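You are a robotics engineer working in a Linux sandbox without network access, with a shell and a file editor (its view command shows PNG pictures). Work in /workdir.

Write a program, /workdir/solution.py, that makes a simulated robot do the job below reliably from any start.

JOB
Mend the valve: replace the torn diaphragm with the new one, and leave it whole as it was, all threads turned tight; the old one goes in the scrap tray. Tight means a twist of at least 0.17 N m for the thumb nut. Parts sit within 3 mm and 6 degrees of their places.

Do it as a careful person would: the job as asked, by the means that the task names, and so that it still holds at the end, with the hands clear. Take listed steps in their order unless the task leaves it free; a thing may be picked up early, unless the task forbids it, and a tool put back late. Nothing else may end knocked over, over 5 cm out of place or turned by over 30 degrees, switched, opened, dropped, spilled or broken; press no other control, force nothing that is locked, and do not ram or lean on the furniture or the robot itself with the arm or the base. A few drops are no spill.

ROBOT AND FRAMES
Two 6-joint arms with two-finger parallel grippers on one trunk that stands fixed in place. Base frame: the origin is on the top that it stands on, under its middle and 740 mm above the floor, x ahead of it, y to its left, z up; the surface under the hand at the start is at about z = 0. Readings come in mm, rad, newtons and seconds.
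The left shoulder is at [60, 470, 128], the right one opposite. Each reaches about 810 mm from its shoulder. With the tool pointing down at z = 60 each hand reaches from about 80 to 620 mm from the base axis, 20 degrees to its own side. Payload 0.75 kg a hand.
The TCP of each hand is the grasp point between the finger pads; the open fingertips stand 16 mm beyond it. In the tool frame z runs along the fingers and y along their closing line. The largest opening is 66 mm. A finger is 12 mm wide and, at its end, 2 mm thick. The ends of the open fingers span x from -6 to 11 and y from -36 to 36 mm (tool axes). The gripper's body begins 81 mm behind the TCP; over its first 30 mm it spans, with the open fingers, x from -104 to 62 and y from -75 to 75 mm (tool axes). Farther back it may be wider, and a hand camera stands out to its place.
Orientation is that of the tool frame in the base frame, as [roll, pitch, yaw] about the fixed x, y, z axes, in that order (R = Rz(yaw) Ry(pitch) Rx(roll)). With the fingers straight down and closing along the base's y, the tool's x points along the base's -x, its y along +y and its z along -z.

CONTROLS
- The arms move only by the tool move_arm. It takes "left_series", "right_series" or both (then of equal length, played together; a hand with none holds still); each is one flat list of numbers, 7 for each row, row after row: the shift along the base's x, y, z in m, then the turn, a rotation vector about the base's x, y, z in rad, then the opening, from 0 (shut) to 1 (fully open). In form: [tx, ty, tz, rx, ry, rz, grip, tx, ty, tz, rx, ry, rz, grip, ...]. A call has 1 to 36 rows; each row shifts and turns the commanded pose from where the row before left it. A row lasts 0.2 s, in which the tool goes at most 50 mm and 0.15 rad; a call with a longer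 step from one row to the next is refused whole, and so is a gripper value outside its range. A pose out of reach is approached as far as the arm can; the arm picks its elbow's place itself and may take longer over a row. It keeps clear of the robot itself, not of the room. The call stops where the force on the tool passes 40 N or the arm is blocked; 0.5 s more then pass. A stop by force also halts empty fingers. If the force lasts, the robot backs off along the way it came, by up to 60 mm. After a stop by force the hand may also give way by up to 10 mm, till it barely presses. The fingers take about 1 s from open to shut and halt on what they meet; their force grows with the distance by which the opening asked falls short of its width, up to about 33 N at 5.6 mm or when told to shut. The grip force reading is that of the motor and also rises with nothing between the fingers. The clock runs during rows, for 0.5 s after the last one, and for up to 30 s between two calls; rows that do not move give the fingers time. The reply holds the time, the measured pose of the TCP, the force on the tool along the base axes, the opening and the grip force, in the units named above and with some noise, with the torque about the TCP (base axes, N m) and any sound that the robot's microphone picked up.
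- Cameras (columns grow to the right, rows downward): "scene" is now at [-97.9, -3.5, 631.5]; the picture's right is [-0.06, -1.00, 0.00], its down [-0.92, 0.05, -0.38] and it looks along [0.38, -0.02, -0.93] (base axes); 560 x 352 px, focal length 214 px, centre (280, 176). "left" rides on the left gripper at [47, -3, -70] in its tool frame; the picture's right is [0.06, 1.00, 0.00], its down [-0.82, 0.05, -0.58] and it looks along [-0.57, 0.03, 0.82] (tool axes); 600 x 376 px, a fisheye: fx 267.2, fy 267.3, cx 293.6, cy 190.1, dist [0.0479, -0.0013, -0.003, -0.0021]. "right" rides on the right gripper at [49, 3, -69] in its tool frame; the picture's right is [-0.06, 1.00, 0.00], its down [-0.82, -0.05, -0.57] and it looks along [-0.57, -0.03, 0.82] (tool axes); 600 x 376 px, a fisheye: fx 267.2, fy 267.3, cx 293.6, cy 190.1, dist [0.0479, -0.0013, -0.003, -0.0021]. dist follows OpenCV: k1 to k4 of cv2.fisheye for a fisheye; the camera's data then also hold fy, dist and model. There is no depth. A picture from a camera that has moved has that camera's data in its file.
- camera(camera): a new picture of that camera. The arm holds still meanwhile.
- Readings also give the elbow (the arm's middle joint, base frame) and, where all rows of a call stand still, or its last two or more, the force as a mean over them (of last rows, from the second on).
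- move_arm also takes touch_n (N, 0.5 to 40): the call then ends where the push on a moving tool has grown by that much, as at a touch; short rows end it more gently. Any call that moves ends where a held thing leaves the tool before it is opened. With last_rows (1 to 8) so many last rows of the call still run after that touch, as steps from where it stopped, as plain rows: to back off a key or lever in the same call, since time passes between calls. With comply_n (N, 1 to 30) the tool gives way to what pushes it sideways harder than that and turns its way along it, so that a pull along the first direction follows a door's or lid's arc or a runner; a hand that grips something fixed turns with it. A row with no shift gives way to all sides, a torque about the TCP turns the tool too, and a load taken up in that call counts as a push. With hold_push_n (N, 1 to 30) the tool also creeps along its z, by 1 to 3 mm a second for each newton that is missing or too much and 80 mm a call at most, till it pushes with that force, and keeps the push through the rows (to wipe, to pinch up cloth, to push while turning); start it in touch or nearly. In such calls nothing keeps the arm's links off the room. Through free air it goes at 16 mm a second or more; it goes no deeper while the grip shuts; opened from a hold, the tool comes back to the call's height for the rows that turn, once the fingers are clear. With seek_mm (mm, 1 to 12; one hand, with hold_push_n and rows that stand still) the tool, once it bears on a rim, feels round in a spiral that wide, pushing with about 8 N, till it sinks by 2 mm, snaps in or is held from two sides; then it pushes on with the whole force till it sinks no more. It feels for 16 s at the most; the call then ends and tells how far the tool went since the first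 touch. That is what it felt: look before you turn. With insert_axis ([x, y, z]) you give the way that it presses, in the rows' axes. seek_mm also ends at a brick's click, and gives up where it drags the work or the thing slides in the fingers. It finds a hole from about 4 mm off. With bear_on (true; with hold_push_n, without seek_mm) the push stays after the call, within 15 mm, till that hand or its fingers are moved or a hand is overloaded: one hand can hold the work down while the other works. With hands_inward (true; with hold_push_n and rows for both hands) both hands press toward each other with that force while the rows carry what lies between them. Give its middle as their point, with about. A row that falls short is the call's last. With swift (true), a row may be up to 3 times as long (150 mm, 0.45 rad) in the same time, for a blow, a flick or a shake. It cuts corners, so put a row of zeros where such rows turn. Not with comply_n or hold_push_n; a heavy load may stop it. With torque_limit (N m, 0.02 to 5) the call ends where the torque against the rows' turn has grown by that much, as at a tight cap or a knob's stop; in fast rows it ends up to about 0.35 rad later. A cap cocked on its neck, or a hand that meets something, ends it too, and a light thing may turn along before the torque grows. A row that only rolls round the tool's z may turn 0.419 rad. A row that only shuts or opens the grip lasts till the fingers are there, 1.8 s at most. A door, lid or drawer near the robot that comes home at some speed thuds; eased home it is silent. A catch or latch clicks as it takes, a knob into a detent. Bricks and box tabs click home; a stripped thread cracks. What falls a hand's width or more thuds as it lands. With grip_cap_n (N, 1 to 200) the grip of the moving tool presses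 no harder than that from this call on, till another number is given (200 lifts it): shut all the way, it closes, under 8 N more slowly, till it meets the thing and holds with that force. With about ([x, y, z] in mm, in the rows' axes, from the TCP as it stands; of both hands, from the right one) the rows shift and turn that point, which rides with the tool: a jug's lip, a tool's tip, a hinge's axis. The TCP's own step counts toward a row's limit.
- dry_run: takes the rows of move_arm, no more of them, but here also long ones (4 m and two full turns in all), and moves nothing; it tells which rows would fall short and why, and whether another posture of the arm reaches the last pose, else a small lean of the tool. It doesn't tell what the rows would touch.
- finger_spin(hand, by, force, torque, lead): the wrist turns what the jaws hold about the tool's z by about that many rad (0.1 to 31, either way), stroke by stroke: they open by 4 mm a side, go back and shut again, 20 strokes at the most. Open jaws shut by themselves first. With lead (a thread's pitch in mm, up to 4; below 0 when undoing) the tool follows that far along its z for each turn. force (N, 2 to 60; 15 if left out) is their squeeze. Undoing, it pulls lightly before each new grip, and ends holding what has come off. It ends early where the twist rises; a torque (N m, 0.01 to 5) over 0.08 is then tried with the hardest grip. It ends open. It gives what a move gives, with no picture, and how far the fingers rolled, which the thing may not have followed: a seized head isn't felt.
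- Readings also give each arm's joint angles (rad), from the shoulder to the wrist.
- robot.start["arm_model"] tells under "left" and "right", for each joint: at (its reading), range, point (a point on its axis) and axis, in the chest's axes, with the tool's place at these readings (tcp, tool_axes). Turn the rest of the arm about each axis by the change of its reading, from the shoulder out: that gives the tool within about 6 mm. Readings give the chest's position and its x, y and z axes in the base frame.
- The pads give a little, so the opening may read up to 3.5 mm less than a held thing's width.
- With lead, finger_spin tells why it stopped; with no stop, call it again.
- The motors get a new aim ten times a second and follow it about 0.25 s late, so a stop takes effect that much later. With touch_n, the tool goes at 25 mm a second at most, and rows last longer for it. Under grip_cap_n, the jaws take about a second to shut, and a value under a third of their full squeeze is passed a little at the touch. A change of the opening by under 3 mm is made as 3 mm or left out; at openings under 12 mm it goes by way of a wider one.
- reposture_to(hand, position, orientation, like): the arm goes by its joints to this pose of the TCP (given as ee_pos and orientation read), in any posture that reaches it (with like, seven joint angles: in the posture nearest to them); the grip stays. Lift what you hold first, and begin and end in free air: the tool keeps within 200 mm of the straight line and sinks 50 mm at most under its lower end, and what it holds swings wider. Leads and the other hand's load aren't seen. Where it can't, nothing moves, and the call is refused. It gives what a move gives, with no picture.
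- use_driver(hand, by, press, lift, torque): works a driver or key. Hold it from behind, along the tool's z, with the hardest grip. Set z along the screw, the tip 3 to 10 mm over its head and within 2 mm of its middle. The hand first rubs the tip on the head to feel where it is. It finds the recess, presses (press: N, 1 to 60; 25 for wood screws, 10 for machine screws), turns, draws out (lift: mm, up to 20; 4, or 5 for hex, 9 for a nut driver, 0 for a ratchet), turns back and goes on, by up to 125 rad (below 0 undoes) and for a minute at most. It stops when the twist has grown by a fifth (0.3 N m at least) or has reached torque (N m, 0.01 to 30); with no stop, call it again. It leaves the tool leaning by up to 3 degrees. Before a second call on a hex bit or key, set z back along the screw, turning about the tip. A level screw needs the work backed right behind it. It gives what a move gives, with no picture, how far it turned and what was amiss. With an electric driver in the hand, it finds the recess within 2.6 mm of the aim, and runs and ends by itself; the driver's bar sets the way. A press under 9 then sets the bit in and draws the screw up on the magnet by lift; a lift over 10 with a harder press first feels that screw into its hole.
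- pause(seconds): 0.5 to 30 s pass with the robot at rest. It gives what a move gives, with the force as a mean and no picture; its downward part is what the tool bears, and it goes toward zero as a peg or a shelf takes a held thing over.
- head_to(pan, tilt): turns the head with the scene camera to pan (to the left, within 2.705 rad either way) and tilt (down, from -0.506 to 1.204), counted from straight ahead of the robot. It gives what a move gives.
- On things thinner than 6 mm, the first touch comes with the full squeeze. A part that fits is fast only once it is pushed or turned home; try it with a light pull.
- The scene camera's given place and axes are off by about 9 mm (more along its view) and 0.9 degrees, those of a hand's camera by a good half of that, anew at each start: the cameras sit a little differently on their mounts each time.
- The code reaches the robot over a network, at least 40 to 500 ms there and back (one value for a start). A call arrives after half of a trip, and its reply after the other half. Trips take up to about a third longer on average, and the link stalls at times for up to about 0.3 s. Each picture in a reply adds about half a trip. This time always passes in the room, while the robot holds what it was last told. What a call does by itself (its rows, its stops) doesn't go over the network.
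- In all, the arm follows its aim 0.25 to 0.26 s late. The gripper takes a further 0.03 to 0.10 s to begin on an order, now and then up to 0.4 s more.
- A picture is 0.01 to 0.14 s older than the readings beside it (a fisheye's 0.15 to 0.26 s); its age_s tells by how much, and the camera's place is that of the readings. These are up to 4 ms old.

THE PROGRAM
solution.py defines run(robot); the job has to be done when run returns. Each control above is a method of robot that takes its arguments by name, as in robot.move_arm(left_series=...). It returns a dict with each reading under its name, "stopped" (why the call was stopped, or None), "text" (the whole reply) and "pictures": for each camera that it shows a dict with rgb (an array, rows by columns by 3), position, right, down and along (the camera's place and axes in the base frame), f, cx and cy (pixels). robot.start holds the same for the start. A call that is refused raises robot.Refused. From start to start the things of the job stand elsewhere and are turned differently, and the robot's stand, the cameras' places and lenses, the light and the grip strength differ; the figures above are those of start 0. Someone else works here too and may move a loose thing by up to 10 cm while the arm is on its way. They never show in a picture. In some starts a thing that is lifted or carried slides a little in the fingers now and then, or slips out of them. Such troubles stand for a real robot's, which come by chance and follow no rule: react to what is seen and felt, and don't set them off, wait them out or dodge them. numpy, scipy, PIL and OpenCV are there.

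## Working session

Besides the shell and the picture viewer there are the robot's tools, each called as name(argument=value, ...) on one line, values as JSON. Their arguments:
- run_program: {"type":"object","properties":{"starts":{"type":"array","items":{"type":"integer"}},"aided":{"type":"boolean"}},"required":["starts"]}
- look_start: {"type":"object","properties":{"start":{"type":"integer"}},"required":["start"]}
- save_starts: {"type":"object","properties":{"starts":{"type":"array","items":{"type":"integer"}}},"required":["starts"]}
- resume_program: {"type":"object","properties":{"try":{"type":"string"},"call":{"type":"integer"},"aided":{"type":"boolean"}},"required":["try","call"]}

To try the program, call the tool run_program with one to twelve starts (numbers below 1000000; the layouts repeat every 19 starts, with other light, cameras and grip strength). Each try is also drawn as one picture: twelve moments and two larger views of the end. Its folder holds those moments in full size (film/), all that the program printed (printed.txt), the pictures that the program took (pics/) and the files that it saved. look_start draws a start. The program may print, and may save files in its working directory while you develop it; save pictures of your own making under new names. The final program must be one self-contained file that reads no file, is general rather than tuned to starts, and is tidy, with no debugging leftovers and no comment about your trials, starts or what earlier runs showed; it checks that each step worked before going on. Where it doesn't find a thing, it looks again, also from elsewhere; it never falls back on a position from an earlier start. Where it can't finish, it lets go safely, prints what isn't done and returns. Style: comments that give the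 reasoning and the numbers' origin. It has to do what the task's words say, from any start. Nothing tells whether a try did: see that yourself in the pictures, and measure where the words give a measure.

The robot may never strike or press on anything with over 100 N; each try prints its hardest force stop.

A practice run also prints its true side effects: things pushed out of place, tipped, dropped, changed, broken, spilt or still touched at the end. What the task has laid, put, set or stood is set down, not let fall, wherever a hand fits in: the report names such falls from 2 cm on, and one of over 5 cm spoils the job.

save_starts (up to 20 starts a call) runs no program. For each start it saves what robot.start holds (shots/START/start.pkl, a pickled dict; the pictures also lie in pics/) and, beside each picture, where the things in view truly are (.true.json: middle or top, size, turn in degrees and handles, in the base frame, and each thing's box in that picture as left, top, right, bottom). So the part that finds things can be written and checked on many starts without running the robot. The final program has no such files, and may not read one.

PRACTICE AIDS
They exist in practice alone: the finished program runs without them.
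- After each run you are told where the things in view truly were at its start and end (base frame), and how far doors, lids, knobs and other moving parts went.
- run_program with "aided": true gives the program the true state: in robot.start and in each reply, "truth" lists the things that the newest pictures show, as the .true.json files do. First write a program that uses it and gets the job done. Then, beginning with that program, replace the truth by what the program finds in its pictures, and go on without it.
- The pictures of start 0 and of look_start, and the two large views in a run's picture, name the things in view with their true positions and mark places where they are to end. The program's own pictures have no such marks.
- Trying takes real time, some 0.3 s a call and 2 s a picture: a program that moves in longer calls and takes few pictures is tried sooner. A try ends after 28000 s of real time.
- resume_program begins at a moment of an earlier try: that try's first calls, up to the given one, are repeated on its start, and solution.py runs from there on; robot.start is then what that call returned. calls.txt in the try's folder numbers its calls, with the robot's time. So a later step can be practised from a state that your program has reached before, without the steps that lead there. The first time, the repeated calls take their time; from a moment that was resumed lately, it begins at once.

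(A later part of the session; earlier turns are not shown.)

```bash
cd /workdir/dev && cat src/10_geom.py src/20_vision.py
```

```text
import functools
import itertools

import cv2
import numpy as np
from scipy.ndimage import gaussian_filter1d
from scipy.optimize import least_squares
from scipy.spatial import ConvexHull
from scipy.spatial.transform import Rotation


class Trouble(Exception):
    """A step did not work."""


class Slipped(Trouble):
    """The fingers have lost what they held."""


# ------------------------------------------------------------------ poses
# A pose is a 4 x 4 matrix in mm; a twist is a shift followed by a rotation vector.

DEG = np.pi / 180
inv = np.linalg.inv
norm = np.linalg.norm


def pose(shift=(0, 0, 0), turn=(0, 0, 0)):
    m = np.eye(4)
    m[:3, :3] = cv2.Rodrigues(np.array(turn, float))[0]
    m[:3, 3] = shift
    return m


def frame(origin, axes):
    return pose(origin, Rotation.from_matrix(axes).as_rotvec())


def turn_of(m):
    return Rotation.from_matrix(m[:3, :3]).as_rotvec()


def between(a, b):
    """The twist, in the parent's axes and about a's origin, that takes pose a to pose b."""
    return np.r_[b[:3, 3] - a[:3, 3], turn_of(b[:3, :3] @ a[:3, :3].T)]


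def moved(m, twist):
    out = pose(turn=twist[3:]) @ m
    out[:3, 3] = m[:3, 3] + twist[:3]
    return out


def raised(m, by):
    return pose((0, 0, by)) @ m


def at_height(m, z):
    return raised(m, z - m[2, 3])


def apply(m, points):
    return np.asarray(points, float) @ m[:3, :3].T + m[:3, 3]


def upright(x, y, z=0.0, yaw=0.0):
    return pose((x, y, z), (0, 0, yaw))


def yaw_of(m):
    """The heading, taken from the y axis so that it serves parts and the tool alike."""
    return np.arctan2(-m[0, 1], m[1, 1])


def tilt_of(m):
    return np.arccos(np.clip(m[2, 2], -1, 1))


def wrap(angle, period=2 * np.pi):
    return (angle + period / 2) % period - period / 2


def pointing_down(point, yaw, lean=0.0):
    """The tool pose whose camera looks toward yaw; lean swings the fingertips that way."""
    return upright(*point, yaw) @ pose(turn=(0, np.pi - lean, 0))


class Solid:
    """A convex body, for telling what hides what and what would bump into what."""

    def __init__(self, corners):
        self.corners = np.array(corners, float)
        self.planes = np.unique(ConvexHull(self.corners).equations.round(5), axis=0)

    def entry(self, eye, points, margin=0.0):
        """How far (0 to 1) along each line from eye to a point the body is met; inf if not."""
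        start = self.planes[:, :3] @ eye + self.planes[:, 3] - margin
        slope = (points - eye) @ self.planes[:, :3].T + 1e-9
        cross = -start / slope
        enter = np.where(slope < 0, cross, 0).max(1)
        leave = np.where(slope > 0, cross, 1).min(1)
        return np.where(enter < leave, enter, np.inf)

    def gap(self, corners):
        """The widest gap between one of the faces and a body with these corners; negative if there is none."""
        return (corners @ self.planes[:, :3].T + self.planes[:, 3]).min(0).max()


def drum(radius, foot, top, x=0.0, y=0.0):
    angles = np.arange(16) * np.pi / 8
    return Solid([(x + radius * np.cos(a), y + radius * np.sin(a), z)
                  for a in angles for z in (foot, top)])


def block(xs, ys, zs):
    return Solid(list(itertools.product(xs, ys, zs)))


# ----------------------------------------------------------------- seeing

YELLOW, GREEN, BLUE, RED, BROWN, PAPER, LIGHT = range(7)


def ramp(value, low, high):
    return np.clip((value - low) / (high - low), 0, 1)


class View:
    """A picture, its lens, and the pose that its camera is believed to have."""

    def __init__(self, data):
        self.pose = frame(data["position"], np.array([data["right"], data["down"], data["along"]]).T)
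        self.focal = np.array([data["f"], data.get("fy", data["f"])])
        self.centre = np.array([data["cx"], data["cy"]])
        self.dist = data.get("dist")
        self.size = np.array(data["rgb"].shape[1::-1])
        self.fingers, self.hiding = [], []  # (pose in the camera's frame, solid) of what is in the way

        # The grey bench fills much of every picture, so it is the white balance: it becomes 1, 1, 1.
        rgb = data["rgb"].astype(np.float32)
        sample = cv2.blur(rgb, (5, 5))[::4, ::4].reshape(-1, 3) + 1
        if self.dist is not None:
            sample = sample[:len(sample) // 2]
        grey = sample[(sample.min(1) > 0.7 * sample.max(1))
                      & (sample.mean(1) > 0.5 * np.percentile(sample.mean(1), 90))]
        rgb /= np.median(grey if len(grey) else sample, axis=0)

        # Plain colour differences place an edge without bias ...
        r, g, b = cv2.split(rgb)
        self.shades = [r + 0.3 * g - 1.3 * b, 2 * g - 1.3 * r - 0.7 * b, b - r, (r - g) / (r + 0.1), r - b,
                       np.maximum(r, 0.7), (r + g + b) / 3]
        # ... and ratios, which shadows leave alone, tell what a pixel belongs to (0 to 1). Yellowness
        # and redness are 0.40 and 0.13 on brass, 0.25 and 0.22 on wood, 0.09 and 0.05 on the paper.
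        r, g, b = cv2.split(cv2.GaussianBlur(rgb, (0, 0), 0.8))
        most = np.maximum(np.maximum(r, g), b) + 0.1
        yellowness, redness = (np.minimum(r, g) - b) / most, (r - np.maximum(g, b)) / most
        brass = ramp(yellowness - abs(redness), 0.1, 0.2)
        self.classes = [brass,
                        ramp((g - np.maximum(r, b)) / most, 0.06, 0.18),
                        ramp((b - np.maximum(r, g)) / most, 0.15, 0.3),
                        ramp(redness, 0.3, 0.45),
                        ramp(np.minimum(yellowness, redness), 0.07, 0.12) * (1 - brass),
                        ramp((r - b) / most, 0.04, 0.08) * ramp(redness, 0.14, 0.1) * ramp(r, 0.95, 1.1),
                        ramp((r + g + b) / 3, 0.25, 0.8)]
        self.bare = (abs(r - b) + abs(r - g) < 0.2 * most) & (g > 0.5) & (self.classes[PAPER] < 0.5)

    def bend(self, angle):
        return np.polyval(np.r_[self.dist[::-1], 1], angle ** 2)

    def project(self, points):
        """Points in the camera's frame to pixels."""
        if self.dist is None:
            return points[..., :2] / np.maximum(points[..., 2:], 1) * self.focal + self.centre
        radius = np.hypot(points[..., :1], points[..., 1:2]) + 1e-9
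        angle = np.arctan2(radius, points[..., 2:])
        return points[..., :2] / radius * angle * self.bend(np.minimum(angle, 1.3)) * self.focal + self.centre

    def pixels(self, points):
        return self.project(apply(inv(self.pose), points))

    def on_level(self, pixels, z):
        """Where the rays through these pixels meet the height z."""
        flat = (np.asarray(pixels, float) - self.centre) / self.focal
        radius = norm(flat, axis=-1, keepdims=True) + 1e-9
        angle = np.arctan(radius)
        if self.dist is not None:
            for _ in range(6):
                angle = radius / self.bend(angle)
        rays = np.concatenate([flat / radius * np.sin(angle), np.cos(angle)], -1) @ self.pose[:3, :3].T
        return self.pose[:3, 3] + rays * (z - self.pose[2, 3]) / np.minimum(rays[..., 2:], -0.01)

    def inside(self, pixels, border=4):
        within = ((pixels > border) & (pixels < self.size - 1 - border)).all(-1)
        if self.dist is not None:  # the fisheye's circle ends 1.17 focal lengths out
            within &= norm((pixels - self.centre) / self.focal, axis=-1) < 1.12
        return within

    def clear(self, points):
        """Which points of the camera's frame lie in the picture and not behind the hand or its load."""
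        seen = self.inside(self.project(points))
        for place, solid in self.hiding:
            back = inv(place)
            seen &= np.isinf(solid.entry(back[:3, 3], apply(back, points), 1.0))
        return seen

    def blobs(self, colour, least):
        """The pixels of each patch of this colour, largest first."""
        count, labels, stats, _ = cv2.connectedComponentsWithStats((self.classes[colour] > 0.5).astype(np.uint8))
        order = sorted(range(1, count), key=lambda i: -stats[i, cv2.CC_STAT_AREA])
        return [np.argwhere(labels == i)[:, ::-1] for i in order if stats[i, cv2.CC_STAT_AREA] >= least]


def sample(layers, colours, pixels):
    """For each edge point (row), the layer of its colour at several pixels (columns)."""
    out = np.zeros(pixels.shape[:2], np.float32)
    for colour in np.unique(colours):
        rows = colours == colour
        out[rows] = cv2.remap(layers[int(colour)], pixels[rows].astype(np.float32), None,
                              cv2.INTER_LINEAR, borderMode=cv2.BORDER_REPLICATE)
    return out


# An outline is an array with one row for each edge point: its place, the edge's direction,
# the direction in which its colour fades, and that colour.

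def ring(eye, centre, radius, colour, side="all", fades=1, count=36):
    """A level circle; side picks the half that faces the eye or the one that faces away."""
    angles = np.arange(count) * 2 * np.pi / count
    out = np.c_[np.cos(angles), np.sin(angles), np.zeros(count)]
    points = centre + radius * out
    facing = ((eye - points) * out).sum(1) / norm(eye - points, axis=1)
    keep = {"all": facing < 2, "near": facing > 0.25, "far": facing < 0}[side]
    return np.c_[points, np.cross((0, 0, 1), out), fades * out, np.full(count, colour)][keep]


def line(a, b, fades, colour, count):
    a, b = np.array(a, float), np.array(b, float)
    points = a + (b - a) * (np.arange(count)[:, None] + 0.5) / count
    return np.c_[points, np.tile(np.r_[(b - a) / norm(b - a), fades, colour], (count, 1))]


def flanks(eye, x, y, radius, foot, top, colour, fades=1, count=5):
    """The two sides of an upright cylinder's silhouette."""
    away = np.hypot(eye[0] - x, eye[1] - y)
    if away < 1.3 * radius:
        return np.zeros((0, 10))
    rows = []
    for way in (1, -1):
        angle = np.arctan2(eye[1] - y, eye[0] - x) + way * np.arccos(radius / away)
        out = np.array([np.cos(angle), np.sin(angle), 0])
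        rows.append(line((x, y, foot) + radius * out, (x, y, top) + radius * out, fades * out, colour, count))
    return np.vstack(rows)


def visible_outline(view, shape, place):
    """The outline points of a shape at this place (base frame) that the view can see."""
    to_camera = inv(view.pose) @ place
    eye = inv(to_camera)[:3, 3]
    outline = shape.outline(eye)
    seen = view.clear(apply(to_camera, outline[:, :3]))
    for solid in shape.solids:  # shrunk a little, or a body would hide its own edges
        seen &= np.isinf(solid.entry(eye, outline[:, :3], -0.4))
    return outline[seen]


def in_picture(view, outline, to_camera):
    """The outline's pixels, and its normals in the picture, pointing where the colour fades."""
    pixels, ahead, aside = (view.project(apply(to_camera, outline[:, :3] + 0.1 * step))
                            for step in (0, outline[:, 3:6], outline[:, 6:9]))
    normals = (ahead - pixels)[:, ::-1] * (1, -1)
    normals /= norm(normals, axis=1, keepdims=True) + 1e-12
    return pixels, normals * np.sign((normals * (aside - pixels)).sum(1, keepdims=True))


def find_edges(view, outline, to_camera, reach):
    """For each outline point, the steepest fade of its colour within reach pixels along the normal."""
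    pixels, normals = in_picture(view, outline, to_camera)
    steps = np.arange(-reach - 1.5, reach + 1.6, 0.5)
    profile = sample(view.shades, outline[:, 9], pixels[:, None] + normals[:, None] * steps[:, None])
    fade = -2 * gaussian_filter1d(profile, 1.4, axis=1, order=1, mode="nearest")
    best = fade[:, 3:-3].argmax(1) + 3
    before, peak, after = (fade[np.arange(len(best)), best + k] for k in (-1, 0, 1))
    found = (peak >= before) & (peak >= after) & (peak > 0.05)  # the grain makes up to 0.04 a pixel
    offset = steps[best] + 0.25 * (before - after) / np.minimum(before - 2 * peak + after, -1e-6)
    return found, (pixels + normals * offset[:, None])[found], normals[found]


def contrast(view, outline, pixels, normals, width):
    """How well the colours change across the outline (-1 to 1), for each column of trial pixels."""
    step = width * normals[:, None]
    return (sample(view.classes, outline[:, 9], pixels - step)
            - sample(view.classes, outline[:, 9], pixels + step)).mean(0)


def search(view, shape, guess, reach, yaws=(0.0,)):
    """Slide a shape over the level at which it is guessed; give the place where its colours fit best."""
    steps = np.linspace(-reach, reach, 2 * min(12, int(reach)) + 1)
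    shifts = np.array([(x, y, 0) for x in steps for y in steps])
    best, best_score = guess, 0.0
    for yaw in yaws:
        place = moved(guess, np.r_[0, 0, 0, 0, 0, yaw])
        outline = visible_outline(view, shape, place)
        if len(outline) < 8:
            continue
        _, normals = in_picture(view, outline, inv(view.pose) @ place)
        trials = view.pixels(apply(place, outline[:, :3])[:, None] + shifts)
        score = contrast(view, outline, trials, normals, 2) + contrast(view, outline, trials, normals, 5)
        if score.max() > best_score:
            best, best_score = pose(shifts[score.argmax()]) @ place, score.max()
    return best


def refine(sightings, twist, spread, reach):
    """Robust Gauss-Newton steps that lay outlines on the edges found near them.

    sightings holds (view, outline, twist -> pose in the camera's frame); spread is how far each
    entry of the twist is expected to lie from zero. Gives the twist and the share of points that fit.
    """
    edges = [find_edges(view, outline, to_camera(twist), reach) for view, outline, to_camera in sightings]

    def misfit(t):
        return np.concatenate([((view.project(apply(to_camera(t), outline[found, :3])) - pixels) * normals).sum(1)
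                               for (view, outline, to_camera), (found, pixels, normals) in zip(sightings, edges)])

    error = misfit(twist)
    slopes = np.array([(misfit(twist + 1e-3 * step) - error) * 1e3 for step in np.diag(spread)]).T
    step = np.zeros(len(twist))
    for scale in np.geomspace(reach / 2, max(0.35, reach / 6), 6):
        # Neighbouring edge points err together, so each counts as if good to 0.7 pixel only.
        weighted = slopes.T / (1 + ((error + slopes @ step) / scale) ** 2) / max(0.7, scale) ** 2
        step = -np.linalg.solve(weighted @ slopes + np.eye(len(twist)), weighted @ error + twist / spread)
    twist = twist + step * spread
    return twist, (abs(misfit(twist)) < 0.9).sum() / sum(len(outline) for _, outline, _ in sightings)


def fit(view, shape, guess, spread, reaches=(6, 4, 3, 2)):
    """The place of a shape near the guess, and the share of its visible outline that is found there."""
    spread = np.array(spread, float)
    twist, share, back = np.zeros(6), 0.0, inv(view.pose)
    for reach in reaches:
        outline = visible_outline(view, shape, moved(guess, twist))
        if len(outline) < 12:
            return guess, 0.0
        twist, share = refine([(view, outline, lambda t: back @ moved(guess, t))], twist, spread, reach)
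    return moved(guess, twist), share
```

```bash
cd /workdir/dev && cat src/30_shapes.py src/40_arm.py
```

```text
# ----------------------------------------------------------------- shapes
# Sizes in mm, measured by fitting these outlines to hand camera pictures from several sides.

STUDS = [(42.0, 42.0), (-42.0, -42.0), (42.0, -42.0), (-42.0, 42.0)]  # crosswise, as a flange is done up
BODY_TOP = 70.0
NUT_SEAT = 78.0
STUD_TOP = 91.0
TIPS = 16.0  # the fingertips stand this far beyond the TCP
WIDEST = 66.0
SIDES = np.array([(1, 0, 0), (0, 1, 0), (-1, 0, 0), (0, -1, 0)])


def finger_outline(opening):
    """Three straight edges of each finger in the tool frame: its end, its far side and its back."""
    rows = []
    for way in (1, -1):
        def at(x, out, z):
            return x, way * (opening / 2 + out), z
        rows += [line(at(6.5, 0.07, 16.2), at(-0.5, -0.04, 15.9), (0, way, 0), LIGHT, 8),
                 line(at(-2.0, 0.15, 13.9), at(-23.0, 6.1, -44.5), (0, way, 0), LIGHT, 24),
                 line(at(9.0, 3.3, 13.15), at(15.3, 16.7, -17.65), (-1, -way, 0), LIGHT, 20)]
    return np.vstack(rows)


@functools.lru_cache(maxsize=None)
def finger_solids(opening):
    blade = [(-1.3, 0, 16), (8.3, 0, 16), (-1.3, 2, 16), (8.4, 2, 16), (-28, 7.5, -58), (35, 7.5, -58),
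             (-10, 21, -27), (17, 21, -27), (-28, 34, -58), (30, 34, -58)]
    knuckle = list(itertools.product((15, 34), (6, 36), (-62, -36)))
    return [Solid([(x, way * (opening / 2 + out), z) for x, out, z in corners])
            for way in (1, -1) for corners in (blade, knuckle)]


def square(eye, half, foot, top, colour, fades=1, corner=6):
    """The silhouette of a square slab: the lower edge of the sides that show, else the upper one."""
    rows = []
    for out in SIDES:
        middle = half * out + (0, 0, foot if eye @ out > half else top)
        along = (half - corner) * np.cross(out, (0, 0, 1))
        rows.append(line(middle - along, middle + along, fades * out, colour, 20))
    return np.vstack(rows)


# A shape's origin is the middle of its foot. period is the turn after which it looks the same (0 if
# it is round); the fingertips take it grip_height above its foot, where it is width wide.

class Nut:
    name, colour, period = "thumb nut", YELLOW, 0
    radius, height, grip_height, width = 12.4, 15.0, 7.5, 23.0
    solids = [drum(radius, 5, height), drum(7, 0, 5)]

    @staticmethod
    def outline(eye):
        return np.vstack([ring(eye, (0, 0, 15), 12.4, YELLOW),
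                          ring(eye, (0, 0, 15), 3.0, YELLOW, fades=-1, count=14),
                          ring(eye, (0, 0, 5), 12.4, YELLOW, "near", count=24)])


class Bonnet:
    name, colour, period = "bonnet", GREEN, 90 * DEG
    radius, height, grip_height, width = 76.0, 72.0, 48.0, 29.5
    solids = [block((-54, 54), (-54, 54), (0, 8)), drum(24, 8, 34), drum(15, 34, height)]

    @staticmethod
    def outline(eye):
        return np.vstack([square(eye, 54, 0.3, 7.8, GREEN), ring(eye, (0, 0, 45.4), 15, YELLOW, "near"),
                          ring(eye, (0, 0, 60.4), 15, YELLOW, "near", -1)])


class Spring:
    name, colour, period = "spring", LIGHT, 0
    radius, height, grip_height, width = 11.0, 26.0, 13.0, 21.5
    solids = [drum(radius, 0, height)]

    @staticmethod
    def outline(eye):
        return np.vstack([ring(eye, (0, 0, 25.7), 10.8, LIGHT), flanks(eye, 0, 0, 11, 1, 24, LIGHT, count=10),
                          ring(eye, (0, 0, 0.5), 10.8, LIGHT, "near")])


class NewDiaphragm:
    name, colour, period = "new diaphragm", BLUE, 0
    radius, height, grip_height, width = 29.0, 24.0, 13.0, 13.5
    solids = [drum(radius, 0, 6), drum(7, 6, height)]

    @classmethod
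    def outline(cls, eye):
        return np.vstack([ring(eye, (0, 0, 6), 28.4, cls.colour, "far", count=60),
                          ring(eye, (0, 0, 2), 28.4, cls.colour, "near", count=60),
                          ring(eye, (0, 0, 6), 7, cls.colour, "near", -1, 24), ring(eye, (0, 0, 24), 7, LIGHT, count=16)])


class TornDiaphragm(NewDiaphragm):
    name, colour = "torn diaphragm", BROWN


class Tray:
    name, colour, period = "scrap tray", RED, 90 * DEG
    radius, height, floor = 85.0, 22.0, 4.0
    solids = [Solid(apply(upright(0, 0, 0, k * period), block((54, 60), (-60, 60), (0, 22)).corners))
              for k, period in enumerate([period] * 4)]

    @staticmethod
    def outline(eye):
        return square(eye, 57.2, 0, 22, RED, corner=11)


class Leaflet:
    """An A3 sheet on an easel; its origin is the middle of the sheet's foot, and it leans toward x."""

    name, colour = "leaflet", PAPER
    solids = [Solid([(x, y, z) for x, z in ((0, 0), (135, 265), (193, 0)) for y in (-210, 210)])]
    sheet = [(135 * k, y, 265 * k) for k in np.linspace(0.03, 0.4, 6) for y in range(-200, 201, 20)]

    @staticmethod
    def outline(eye):
        return np.vstack([line((0, -205, 0), (0, 205, 0), (-1, 0, 0), PAPER, 40)]
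                         + [line((0, 210 * way, 0), (68, 210 * way, 133), (0, way, 0), PAPER, 20) for way in (1, -1)])


class Body:
    """The valve's body, its pipes (along y) and the board that they are screwed to."""

    solids = [block((-54, 54), (-54, 54), (58, BODY_TOP)), block((-28, 28), (-134, 134), (11, 62)),
              block((-50, 50), (-130, 130), (0, 11))] + [drum(2.9, BODY_TOP, STUD_TOP, x, y) for x, y in STUDS]

    @staticmethod
    def outline(eye):
        rows = []
        for out in SIDES:
            middle, along = (50, 130, 0) * out, (45, 120, 0) * np.cross(out, (0, 0, 1))
            # Where the board's side shows, its upper and lower edge can't be told apart.
            if (eye - middle) @ out < 8:
                rows.append(line(middle - along + (0, 0, 11), middle + along + (0, 0, 11), out, BROWN, 24))
        return np.vstack(rows)


class OpenBody(Body):
    """The body without the bonnet: its dark flange and the bright studs show."""

    @staticmethod
    def outline(eye):
        rows = [Body.outline(eye), square(eye, 54, 57.8, 69.7, LIGHT, -1)]
        for x, y in STUDS:
            rows += [flanks(eye, x, y, 2.9, 72, 85, LIGHT, count=8), ring(eye, (x, y, STUD_TOP), 2.2, LIGHT, "far", count=16),
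                     ring(eye, (x, y, BODY_TOP), 2.9, LIGHT, "near", count=16)]
        return np.vstack(rows)


class Stand:
    """The robot's own fixed parts: the arms' feet, and the camera's mast, which leans back."""

    solids = [drum(110, 0, 80, 60, 470), drum(110, 0, 80, 60, -470), drum(45, 0, 130),
              Solid([(x + dx, y, z) for x, z in ((0, 130), (-150, 500)) for dx in (-25, 25) for y in (-25, 25)])]


class Assembly:
    """Several shapes, each at its place in a common frame."""

    def __init__(self, members):
        self.members = members
        self.solids = [Solid(apply(place, solid.corners)) for shape, place in members for solid in shape.solids]

    def outline(self, eye):
        rows = []
        for shape, place in self.members:
            own = shape.outline(apply(inv(place), eye))
            turn = place[:3, :3].T
            rows.append(np.c_[apply(place, own[:, :3]), own[:, 3:6] @ turn, own[:, 6:9] @ turn, own[:, 9]])
        return np.vstack(rows)


class Valve(Assembly):
    name, colour, period, radius = "valve", GREEN, 180 * DEG, 76.0

    def __init__(self):
        super().__init__([(Body, np.eye(4)), (Bonnet, upright(0, 0, BODY_TOP))]
                         + [(Nut, upright(x, y, NUT_SEAT)) for x, y in STUDS])


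def sightings(view, shape, level, spread=(10, 10, 3, 0.005, 0.005, 0.1)):
    """Every place where the shape stands on the bench, with its share of fitting edges, best first.

    level is about the height at which its colour shows. The leaflet's drawings have the same colours,
    but not the size and the perspective that the real things would have there.
    """
    found = []
    for blob in view.blobs(shape.colour, 10)[:12]:
        middle = view.on_level(blob.mean(0), level)
        if norm(middle) < 700:
            yaws = np.arange(0, shape.period + DEG, 6 * DEG)
            guess = search(view, shape, upright(*middle[:2]), min(24, shape.radius), yaws)
            found.append(fit(view, shape, guess, spread, (8, 6, 4, 3, 2)))
    return sorted(found, key=lambda sighting: -sighting[1])


def leaflet_sightings(view):
    """The same for the leaflet: any straight border of paper may be its foot, from either corner on."""
    found = []
    for border in cv2.findContours((view.classes[PAPER] > 0.5).astype(np.uint8), cv2.RETR_LIST,
                                   cv2.CHAIN_APPROX_SIMPLE)[-2]:
        corners = view.on_level(cv2.approxPolyDP(border, 2, True)[:, 0], 0)
        for a, b in zip(corners, np.roll(corners, 1, 0)):
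            if 70 < norm(b - a) < 480 and norm(a) < 750:
                yaw = np.arctan2(a[0] - b[0], b[1] - a[1])
                for end, way in ((a, 1), (b, -1)):
                    guess = upright(*end, yaw) @ pose((0, 210 * way, 0))
                    place, share = fit(view, Leaflet, guess, (30, 30, 10, 0.02, 0.02, 0.1), (10, 8, 6, 4, 3))
                    share *= view.inside(view.pixels(apply(place, Leaflet.outline(None)[:, :3]))).mean()
                    sheet = view.pixels(apply(place, Leaflet.sheet))
                    paper = sample(view.classes, np.array([PAPER]), sheet[None])[0] * view.inside(sheet)
                    found.append((place, share * min(1, paper.mean() / 0.6)))  # drawings cover the rest
    return sorted(found, key=lambda sighting: -sighting[1])


def best_of(found, least_share):
    return found[0][0] if found and found[0][1] > least_share else None


def mount_from_fingers(shots, given):
    """The camera's true pose in the tool frame, from pictures of the fingers at known openings."""
    steps = np.arange(-16, 16.1, 2)
    shifts = np.array(list(itertools.product(steps, repeat=3)))
    score = 0
    for opening, view in shots:
        outline = finger_outline(opening)
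        _, normals = in_picture(view, outline, inv(given))
        trials = view.project(apply(inv(given), outline[:, None, :3] - shifts))
        score = score + contrast(view, outline, trials, normals, 3) + contrast(view, outline, trials, normals, 6)
    twist = np.r_[shifts[score.argmax()], 0, 0, 0]
    sightings = [(view, finger_outline(opening), lambda t: inv(moved(given, t))) for opening, view in shots]
    for reach in (8, 5, 3, 2):
        twist, share = refine(sightings, twist, np.array([5, 5, 5, 0.01, 0.01, 0.01]), reach)
    return moved(given, twist), share


# -------------------------------------------------------------------- arms

JOINTS = [0, 1, 3, 4, 5, 6]  # the third of the seven readings is a fixed joint
# Friction, from creeping each joint to and fro (rad): how far the command must lead before the
# joint follows, and how far off it lands once it has broken loose.
SLACK = np.array([3, 10, 6, 4, 5, 3]) * 1e-3
SCATTER = np.array([1, 3, 1.6, 2.5, 2.5, 2]) * 1e-3
STILL = np.zeros(6)
FINE = np.array([0.5, 0.5, 1.2, 0.7 * DEG, 0.7 * DEG, 0.7 * DEG])
WRIST = (0, 0, -200)  # in the tool frame
STRETCH = 588.0  # from shoulder to wrist; at 606 mm the elbow would be straight
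MOST_ROLL = 170 * DEG  # the last joint's stop comes at 175 degrees


class Arm:
    """One arm. Its poses are true ones: the readings plus the errors that its camera has shown."""

    def __init__(self, robot, side):
        self.robot, self.side, self.reading = robot, side, robot.start
        model = robot.start["arm_model"][side]
        chest = frame(robot.start["chest position"], np.array(robot.start["chest axes"]).T)
        self.zero = np.array(model["at"])[JOINTS]
        self.limits = np.array(model["range"])[JOINTS]
        self.points = apply(chest, model["point"])[JOINTS]
        axes = np.array(model["axis"])[JOINTS] @ chest[:3, :3].T
        self.axes = axes / norm(axes, axis=1, keepdims=True)
        self.zero_tool = chest @ frame(model["tcp"], np.array(model["tool_axes"]).T)
        self.shoulder = self.points[1]
        self.given_mount = inv(self.read_pose()) @ View(robot.start["pictures"][side]).pose
        self.mount = self.given_mount
        self.fixes = []  # (joint readings, true tool pose) from each good look at the valve
        self.joint_error = np.zeros(6)
        self.stand_error = np.zeros(6)
        self.local_error = np.zeros(6)  # what the nearest fix showed beyond these two
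        self.opening = WIDEST
        self.load, self.hold = None, None  # the thing in the fingers, and its pose in the tool frame
        self.lead = np.zeros(6)  # where in its slack each joint's command is thought to be
        self.joints = self.zero
        # The robot starts commanded straight down and sags by under a degree from there.
        self.commanded_axis = np.array([0.0, 0.0, -1.0])
        self.note(robot.start)

    def read(self, name):
        return np.array(self.reading[f"{self.side}_{name}"], float)

    @property
    def width(self):
        return float(self.read("width"))

    def read_pose(self):
        return pose(self.read("ee_pos"), Rotation.from_euler("xyz", self.read("orientation")).as_rotvec())

    def note(self, reply):
        self.reading = reply
        self.joints = self.solve(self.read_pose(), self.read("joint angles")[JOINTS])
        axis = self.read_pose()[:3, 2]
        if reply.get("stopped") or norm(axis - self.commanded_axis) > 0.08:  # a stop resets the command
            self.commanded_axis, self.lead = axis, np.zeros(6)
        return reply.get("stopped")

    def chain(self, joints):
        """The tool's pose and the Jacobian at these joint angles."""
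        link, axes, points = np.eye(4), [], []
        for axis, point, angle in zip(self.axes, self.points, joints - self.zero):
            axes.append(link[:3, :3] @ axis)
            points.append(apply(link, point))
            link = link @ pose(point, axis * angle) @ pose(-point)
        tool = link @ self.zero_tool
        return tool, np.c_[np.cross(axes, tool[:3, 3] - points), axes].T

    def solve(self, target, joints):
        """The joint angles near these that give the pose, or come closest to it."""
        weight = np.array([1, 1, 1, 200, 200, 200])
        for _ in range(40):
            tool, jacobian = self.chain(joints)
            error, jacobian = between(tool, target) * weight, jacobian * weight[:, None]
            if norm(error) < 0.01:
                break
            step = np.linalg.solve(jacobian.T @ jacobian + 20 * np.eye(6), jacobian.T @ error)
            joints = joints + step / max(1, abs(step).max() / 0.4)
        return joints

    def modelled(self, joints):
        return moved(self.chain(joints + self.joint_error)[0], self.stand_error)

    @property
    def tool(self):
        return moved(self.modelled(self.joints), self.local_error)

    def learn(self, true_tool):
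        """Fit an offset of each joint and a shift of the stand to all the fixes so far."""
        self.fixes = [fix for fix in self.fixes if norm(fix[0] - self.joints) > 0.1] + [(self.joints, true_tool)]
        expected = np.array([0.03, 0.02, 0.02, 0.05, 0.05, 0.05, 15, 15, 5])
        noise = np.array([0.7, 0.7, 0.7, 0.005, 0.005, 0.005])
        for _ in range(2):
            errors = np.r_[self.joint_error, self.stand_error[:3]]
            slopes = [np.c_[self.chain(joints + self.joint_error)[1], np.eye(6, 3)] / noise[:, None]
                      for joints, _ in self.fixes]
            misfits = [between(self.modelled(joints), tool) / noise for joints, tool in self.fixes]
            errors += np.linalg.lstsq(np.vstack(slopes + [np.diag(1 / expected)]),
                                      np.concatenate(misfits + [-errors / expected]), rcond=None)[0]
            self.joint_error, self.stand_error = errors[:6], np.r_[errors[6:], 0, 0, 0]
        self.recall(self.joints)

    def recall(self, joints):
        if self.fixes:
            joints, tool = min(self.fixes, key=lambda fix: norm((fix[0] - joints) * (3, 3, 3, 1, 1, 1)))
            self.local_error = between(self.modelled(joints), tool)

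    def bearing(self, point):
        return np.arctan2(point[1] - self.shoulder[1], point[0] - self.shoulder[0])

    def heading(self, tool):
        """The tool's yaw, counted so that it is continuous over the wrist's range."""
        bearing = self.bearing(apply(tool, WRIST))
        return bearing + wrap(yaw_of(tool) - bearing)

    def posture(self, target):
        """The joint readings at which the tool would truly be at the target."""
        bearing = self.bearing(apply(target, WRIST))
        waist = self.zero[0] + self.axes[0, 2] * wrap(bearing - self.bearing(apply(self.zero_tool, WRIST)))
        roll = -np.sign(self.axes[5] @ self.zero_tool[:3, 2]) * (self.heading(target) - bearing)
        target = moved(target, -self.stand_error - self.local_error)
        return self.solve(target, np.array([waist, 0.3, 1.3, 0, 1.4, roll])) - self.joint_error

    def within_reach(self, target):
        """The pose, drawn in toward the shoulder as far as the arm's length needs."""
        arm = apply(target, WRIST) - self.shoulder - self.stand_error[:3]
        excess = 1 - np.sqrt(max(STRETCH ** 2 - arm[2] ** 2, 0)) / norm(arm[:2])
        return pose(-max(excess, 0) * arm * (1, 1, 0)) @ target

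    def reaches(self, target):
        arm = apply(target, WRIST) - self.shoulder - self.stand_error[:3]
        if norm(arm) > STRETCH or norm(arm[:2]) < 170:
            return False
        joints = self.posture(target)
        return (abs(joints - self.limits.mean(1)) < np.ptp(self.limits, 1) / 2 - 0.2).all()

    def path(self, start, end, pace):
        """Poses along a straight line, pace mm and at most the allowed 0.15 rad apart."""
        spin = self.heading(end) - self.heading(start)
        way = between(moved(start, np.r_[0, 0, 0, 0, 0, spin]), end)
        count = int(max(norm(way[:3]) / pace, (abs(spin) + norm(way[3:])) / 0.145)) + 1
        own_tilt = end[:3, :3].T @ way[3:]
        return [moved(start, np.r_[way[:3], 0, 0, spin] * k) @ pose(turn=own_tilt * k)
                for k in np.linspace(0, 1, count + 1)]

    def play(self, twists, **options):
        """One move_arm call with a row for each twist; gives the reason if it was stopped."""
        for twist in twists:
            self.commanded_axis = apply(pose(turn=twist[3:]), self.commanded_axis)
        rows = [np.r_[twist[:3] / 1000, twist[3:], self.opening / WIDEST] for twist in twists]
        stopped = self.note(self.robot.move_arm(**{f"{self.side}_series": np.concatenate(rows).tolist()}, **options))
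        if self.load:
            self.load.place = self.tool @ self.hold
            if self.width < 3:
                thing, self.load = self.load, None
                raise Slipped(f"the {thing.shape.name} slipped out of the fingers")
        return stopped

    def grip(self, opening):
        self.opening = opening
        self.play([STILL] * 2)
        return self.width

    def roll(self, angle, step=0.41):
        """Rows that turn the last joint alone, anticlockwise seen from above."""
        count = int(abs(angle) / step) + 1
        return [np.r_[0, 0, 0, -self.commanded_axis * angle / count]] * count

    def shift(self, change, pace):
        """Move the command by these joint angles, along a straight line, pace mm a row."""
        path = self.path(self.chain(self.joints)[0], self.chain(self.joints + change)[0], pace)
        twists = [between(a, b) for a, b in zip(path, path[1:])] + [STILL]  # pictures are 0.26 s old
        self.lead = np.clip(self.lead + change, -SLACK, SLACK)
        return any(self.play(twists[first:first + 36]) for first in range(0, len(twists), 36))

    def past_slack(self, change, chosen):
        return change + 0.7 * (np.sign(change) * SLACK - self.lead) * chosen

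    def go(self, target, pace=30):
        change = self.posture(target) - self.joints
        if self.shift(self.past_slack(change, abs(change) > SLACK), pace):
            raise Trouble(f"the {self.side} arm was stopped: {self.reading['stopped']}")

    def settle(self, target, tolerance=FINE, tries=12):
        """Nudge the tool onto the target, moving only those joints that help more than they scatter."""
        for attempt in range(tries + 1):
            error = between(self.tool, target) / tolerance
            if abs(error).max() < 1 or attempt == tries:
                break
            jacobian = self.chain(self.joints)[1] / tolerance[:, None]
            plans = []
            for chosen in np.array(list(itertools.product((False, True), repeat=6))[1:]):
                change = np.zeros(6)
                change[chosen] = np.linalg.lstsq(jacobian[:, chosen], error, rcond=None)[0]
                cost = ((error - jacobian @ change) ** 2).sum() + 0.5 * ((jacobian * SCATTER)[:, chosen] ** 2).sum()
                plans.append((cost, self.past_slack(change, chosen)))
            # Free joints show up to 7 N of friction; more means that the hand bears on something.
            if self.shift(min(plans, key=lambda plan: plan[0])[1], 10) or norm(self.read("wrist_force")) > 12:
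                break
        TRACE("settle", attempt, dg(error * tolerance))
        return abs(error).max() < 1

    def lower(self, free, most):
        """Sink by most mm, or till something bears the hand once it has sunk by free mm.

        The shoulder is about level with the work, so turning it alone moves the fingers straight
        down, while the other joints stay stuck where they were settled.
        """
        top, force = self.tool[2, 3], self.read("wrist_force")[2]
        for _ in range(int(most / 2) + 10):
            sunk, push = top - self.tool[2, 3], self.read("wrist_force")[2] - force
            TRACE("  lower", sunk, push, self.tool[:2, 3])
            # Taking up the shoulder's friction reads as about 5 N.
            if sunk > most or push > (9 if sunk > free else 22):
                break
            if self.shift(np.eye(6)[1] * -2 / self.chain(self.joints)[1][2, 1], 10):
                break
        return top - self.tool[2, 3]

    def look(self):
        view = View(self.robot.camera(camera=self.side)["pictures"][self.side])
        view.pose = self.tool @ self.mount
        view.fingers = view.hiding = [(inv(self.mount), solid) for solid in finger_solids(round(self.width))]
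        return view
```

```bash
cd /workdir/dev && cat src/50_bench.py
```

```text
# ------------------------------------------------------------------- bench

# The hand behind the fingers, in the tool frame: rail, housing, camera and wrist.
HAND = [block((-30, 30), (-75, 75), (-111, -81)), block((-104, 62), (-40, 40), (-150, -90)),
        block((25, 90), (-25, 25), (-120, -55)), block((-35, 35), (-35, 35), (-235, -111))]
TOP = block((-1000, 1000), (-1000, 1000), (-100, 0))
PAD = 3.0  # the middle of the pads lies this far along the tool's x
ON_BENCH = (6, 6, 2, 0.01, 0.01, 0.1)  # how far a standing thing may be from where it is expected
ROUND = np.arange(0, 360, 15) * DEG


class Thing:
    def __init__(self, shape, place, fitted=False):
        self.shape, self.place = shape, place
        self.fitted = fitted  # it sits in the valve, and so helps to tell where the valve is
        self.seat = place


def in_fingers(shape, lean=0.0):
    """Where a standing part is in the tool frame when it is gripped as planned."""
    return inv(pointing_down((0, 0, shape.grip_height), 0, lean) @ pose((-PAD, 0, -TIPS)))


def same_way(place, like, period):
    """The place, turned by whole periods to the heading nearest to that of another."""
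    turn = yaw_of(like) - yaw_of(place)
    return place @ upright(0, 0, 0, turn - wrap(turn, period) if period else turn)


class Bench:
    """What stands where, and how to see it and get to it. The valve as first seen fixes the frame."""

    def __init__(self, robot):
        self.robot = robot
        self.arms = [Arm(robot, "left"), Arm(robot, "right")]
        self.things = [Thing(Stand, np.eye(4))]
        self.body = None
        self.head_error = 0.0  # by how much the scene camera's given place is too high
        self.working = None  # the arm that is away from its rest

    def add(self, shape, place, fitted=False):
        self.things.append(Thing(shape, place, fitted))
        return self.things[-1]

    def overview(self):
        view = View(self.robot.camera(camera="scene")["pictures"]["scene"])
        view.pose = raised(view.pose, -self.head_error)
        return view

    def overviews(self):
        """Pictures of the bench from the head: straight ahead first, then from elsewhere."""
        for pan, tilt in ((0, 1.1), (0.6, 1.0), (-0.6, 1.0), (0, 0.8), (0, 1.2)):
            self.robot.head_to(pan=pan, tilt=tilt)
            yield self.overview()

    def veil(self, view, sought):
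        """Tell the view what may stand in front of the sought things."""
        back = inv(view.pose)
        view.hiding = view.fingers + [(back @ thing.place, solid) for thing in self.things
                                      if thing not in sought for solid in thing.shape.solids]
        return view

    def look(self, arm):
        """A hand camera picture. If it shows enough of the valve, the arm learns from it where it is."""
        fitted = [thing for thing in self.things if thing.fitted]
        view, here = self.veil(arm.look(), fitted), self.body.place
        valve = Assembly([(thing.shape, inv(here) @ thing.place) for thing in fitted])
        count = len(visible_outline(view, valve, here))
        if count > 100 and norm(view.pose[:3, 3] - here[:3, 3]) < 380:
            spread = (4, 4, 4, 0.02, 0.02, 0.02)
            place, share = max((fit(view, valve, guess, spread) for guess in (here, search(view, valve, here, 12))),
                               key=lambda sighting: sighting[1])
            TRACE("aim", arm.side, dg(between(arm.tool, here @ inv(place) @ arm.tool)), share, count)
            if share > 0.55:
                arm.learn(here @ inv(place) @ arm.tool)
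                view.pose = arm.tool @ arm.mount
        if arm.load:
            self.check_hold(arm, view)
        KEEP("view", view.pose, arm.mount, float(arm.read("width")), [(t.shape.__name__, t.place) for t in self.things])
        return view

    def check_hold(self, arm, view):
        """Measure how the load sits in the fingers: they centre it sideways, but it may slide or pivot."""
        outside, view.pose, view.hiding = view.pose, arm.mount, view.fingers
        shape = arm.load.shape
        hold, share = fit(view, shape, arm.hold, (2, 1, 2, 0.02, 0.03, 0.02))
        TRACE("hold", shape.name, dg(between(arm.hold, hold)), share, hold[:3, 3])
        if share > 0.4:
            arm.hold = hold
        view.pose, arm.load.place = outside, arm.tool @ arm.hold

    def measure(self, view, thing):
        """Renew a thing's place from a picture, if it still stands about where it was."""
        shape = thing.shape
        self.veil(view, [thing])
        yaws = np.arange(-12, 13, 4) * DEG if shape.period else (0.0,)
        place, share = max((fit(view, shape, guess, ON_BENCH)
                            for guess in (thing.place, search(view, shape, thing.place, 20, yaws))),
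                           key=lambda sighting: sighting[1])
        TRACE("measure", shape.name, dg(between(thing.place, place)), share, place[:3, 3])
        if share > 0.5:
            thing.place = upright(*place[:3, 3], yaw_of(place))
        return share > 0.5

    def gaps(self, arm, tool, opening, ignored=()):
        """The gaps between the hand with its load at this pose and everything near it."""
        own = [(tool, solid) for solid in HAND + finger_solids(round(opening))]
        if arm.load:
            own += [(tool @ arm.hold, solid) for solid in arm.load.shape.solids if arm.load not in ignored]
        others = [(np.eye(4), TOP)] + [(thing.place, solid) for thing in self.things for solid in thing.shape.solids
                                       if thing is not arm.load and thing not in ignored]
        corners = np.vstack([apply(place, solid.corners) for place, solid in own])
        gaps = [100.0]
        for there, other in others:
            back = inv(there)
            if other.gap(apply(back, corners)) < 40:
                gaps += [max(other.gap(apply(back @ place, solid.corners)),
                             solid.gap(apply(inv(place) @ there, other.corners))) for place, solid in own]
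        return np.array(gaps)

    def best_tool(self, arm, thing, place, hold, turns=ROUND, rise=35):
        """Of the tool poses that hold the thing at this place, turned any of these ways, the roomiest.

        Gives its cost too, which is infinite if none will do.
        """
        best, least = None, np.inf
        for turn in turns:
            tool = place @ upright(0, 0, 0, turn) @ inv(hold)
            cost = 20 * abs(arm.heading(tool) - arm.bearing(tool[:3, 3]))
            if cost < least and arm.reaches(raised(tool, rise)):
                gaps = self.gaps(arm, tool, thing.shape.width + 14, [thing])
                cost += (np.maximum(25 - gaps, 0) ** 2).sum() + 20 * (np.maximum(6 - gaps, 0) ** 2).sum()
                if gaps.min() > 1 and cost < least:
                    best, least = tool, cost
        return best, least

    def travel(self, arm, target):
        """Up, across and down, at the lowest height at which the hand and its load clear everything."""
        if self.working not in (None, arm):
            self.rest(self.working)
        self.working = arm
        arm.recall(arm.posture(target))
        here = arm.tool
        lowest = max(here[2, 3], target[2, 3])
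        if norm((target - here)[:2, 3]) > 30:  # over anything low that may have been moved into the way
            lowest = max(lowest, 45 + (arm.hold[2, 3] if arm.load else TIPS))
        for height in np.arange(lowest, 450, 10):
            start, end = (arm.within_reach(at_height(tool, height)) for tool in (here, target))
            if all(self.gaps(arm, tool, arm.opening).min() > 14 for tool in arm.path(start, end, 25)):
                break
        else:
            raise Trouble("there is no clear way for the hand")
        TRACE("travel", arm.side, target[:3, 3], yaw_of(target) / DEG, "height", height)
        if height > here[2, 3] + 3:
            arm.go(start, 20)
        arm.go(end)
        if height > target[2, 3] + 30:
            arm.go(arm.within_reach(raised(target, 20)))
        if height > target[2, 3] + 3:
            arm.go(target, 15)

    def rest(self, arm):
        self.travel(arm, pointing_down((arm.shoulder[0] + 220, arm.shoulder[1], 330), 0))
        self.working = None

    def free_spot(self, arm, thing, turns=ROUND):
        """The nearest place on bare bench where the load can wait, with room around it for the fingers."""
        view, step = self.overview(), 5
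        grid = np.stack(np.meshgrid(np.arange(-100, 560, step), np.arange(-500, 500, step), 0), -1)[:, :, 0]
        pixels = view.pixels(grid)
        bare = cv2.remap(view.bare.astype(np.uint8), pixels.astype(np.float32), None, cv2.INTER_NEAREST)
        for other in self.things:
            for solid in other.shape.solids if other is not thing else ():
                cells = (apply(other.place, solid.corners) - grid[0, 0])[:, :2] / step
                cv2.fillConvexPoly(bare, cv2.convexHull(cells.round().astype(np.int32)), 0)
        room = (cv2.distanceTransform(bare, cv2.DIST_L2, 5) * step - thing.shape.radius)[::4, ::4]
        for margin, most_cost in ((42, 1200), (25, 2000), (10, np.inf)):
            spots = sorted(grid[::4, ::4][room > margin],
                           key=lambda p: norm(p - thing.place[:3, 3]) + 0.2 * norm(p - arm.shoulder))
            for x, y, _ in spots[:60]:
                place = upright(x, y, 0, yaw_of(thing.place))
                if self.best_tool(arm, thing, place, arm.hold, turns, 100)[1] < most_cost:
                    return place
        raise Trouble(f"there is no room for the {thing.shape.name} on the bench")
```

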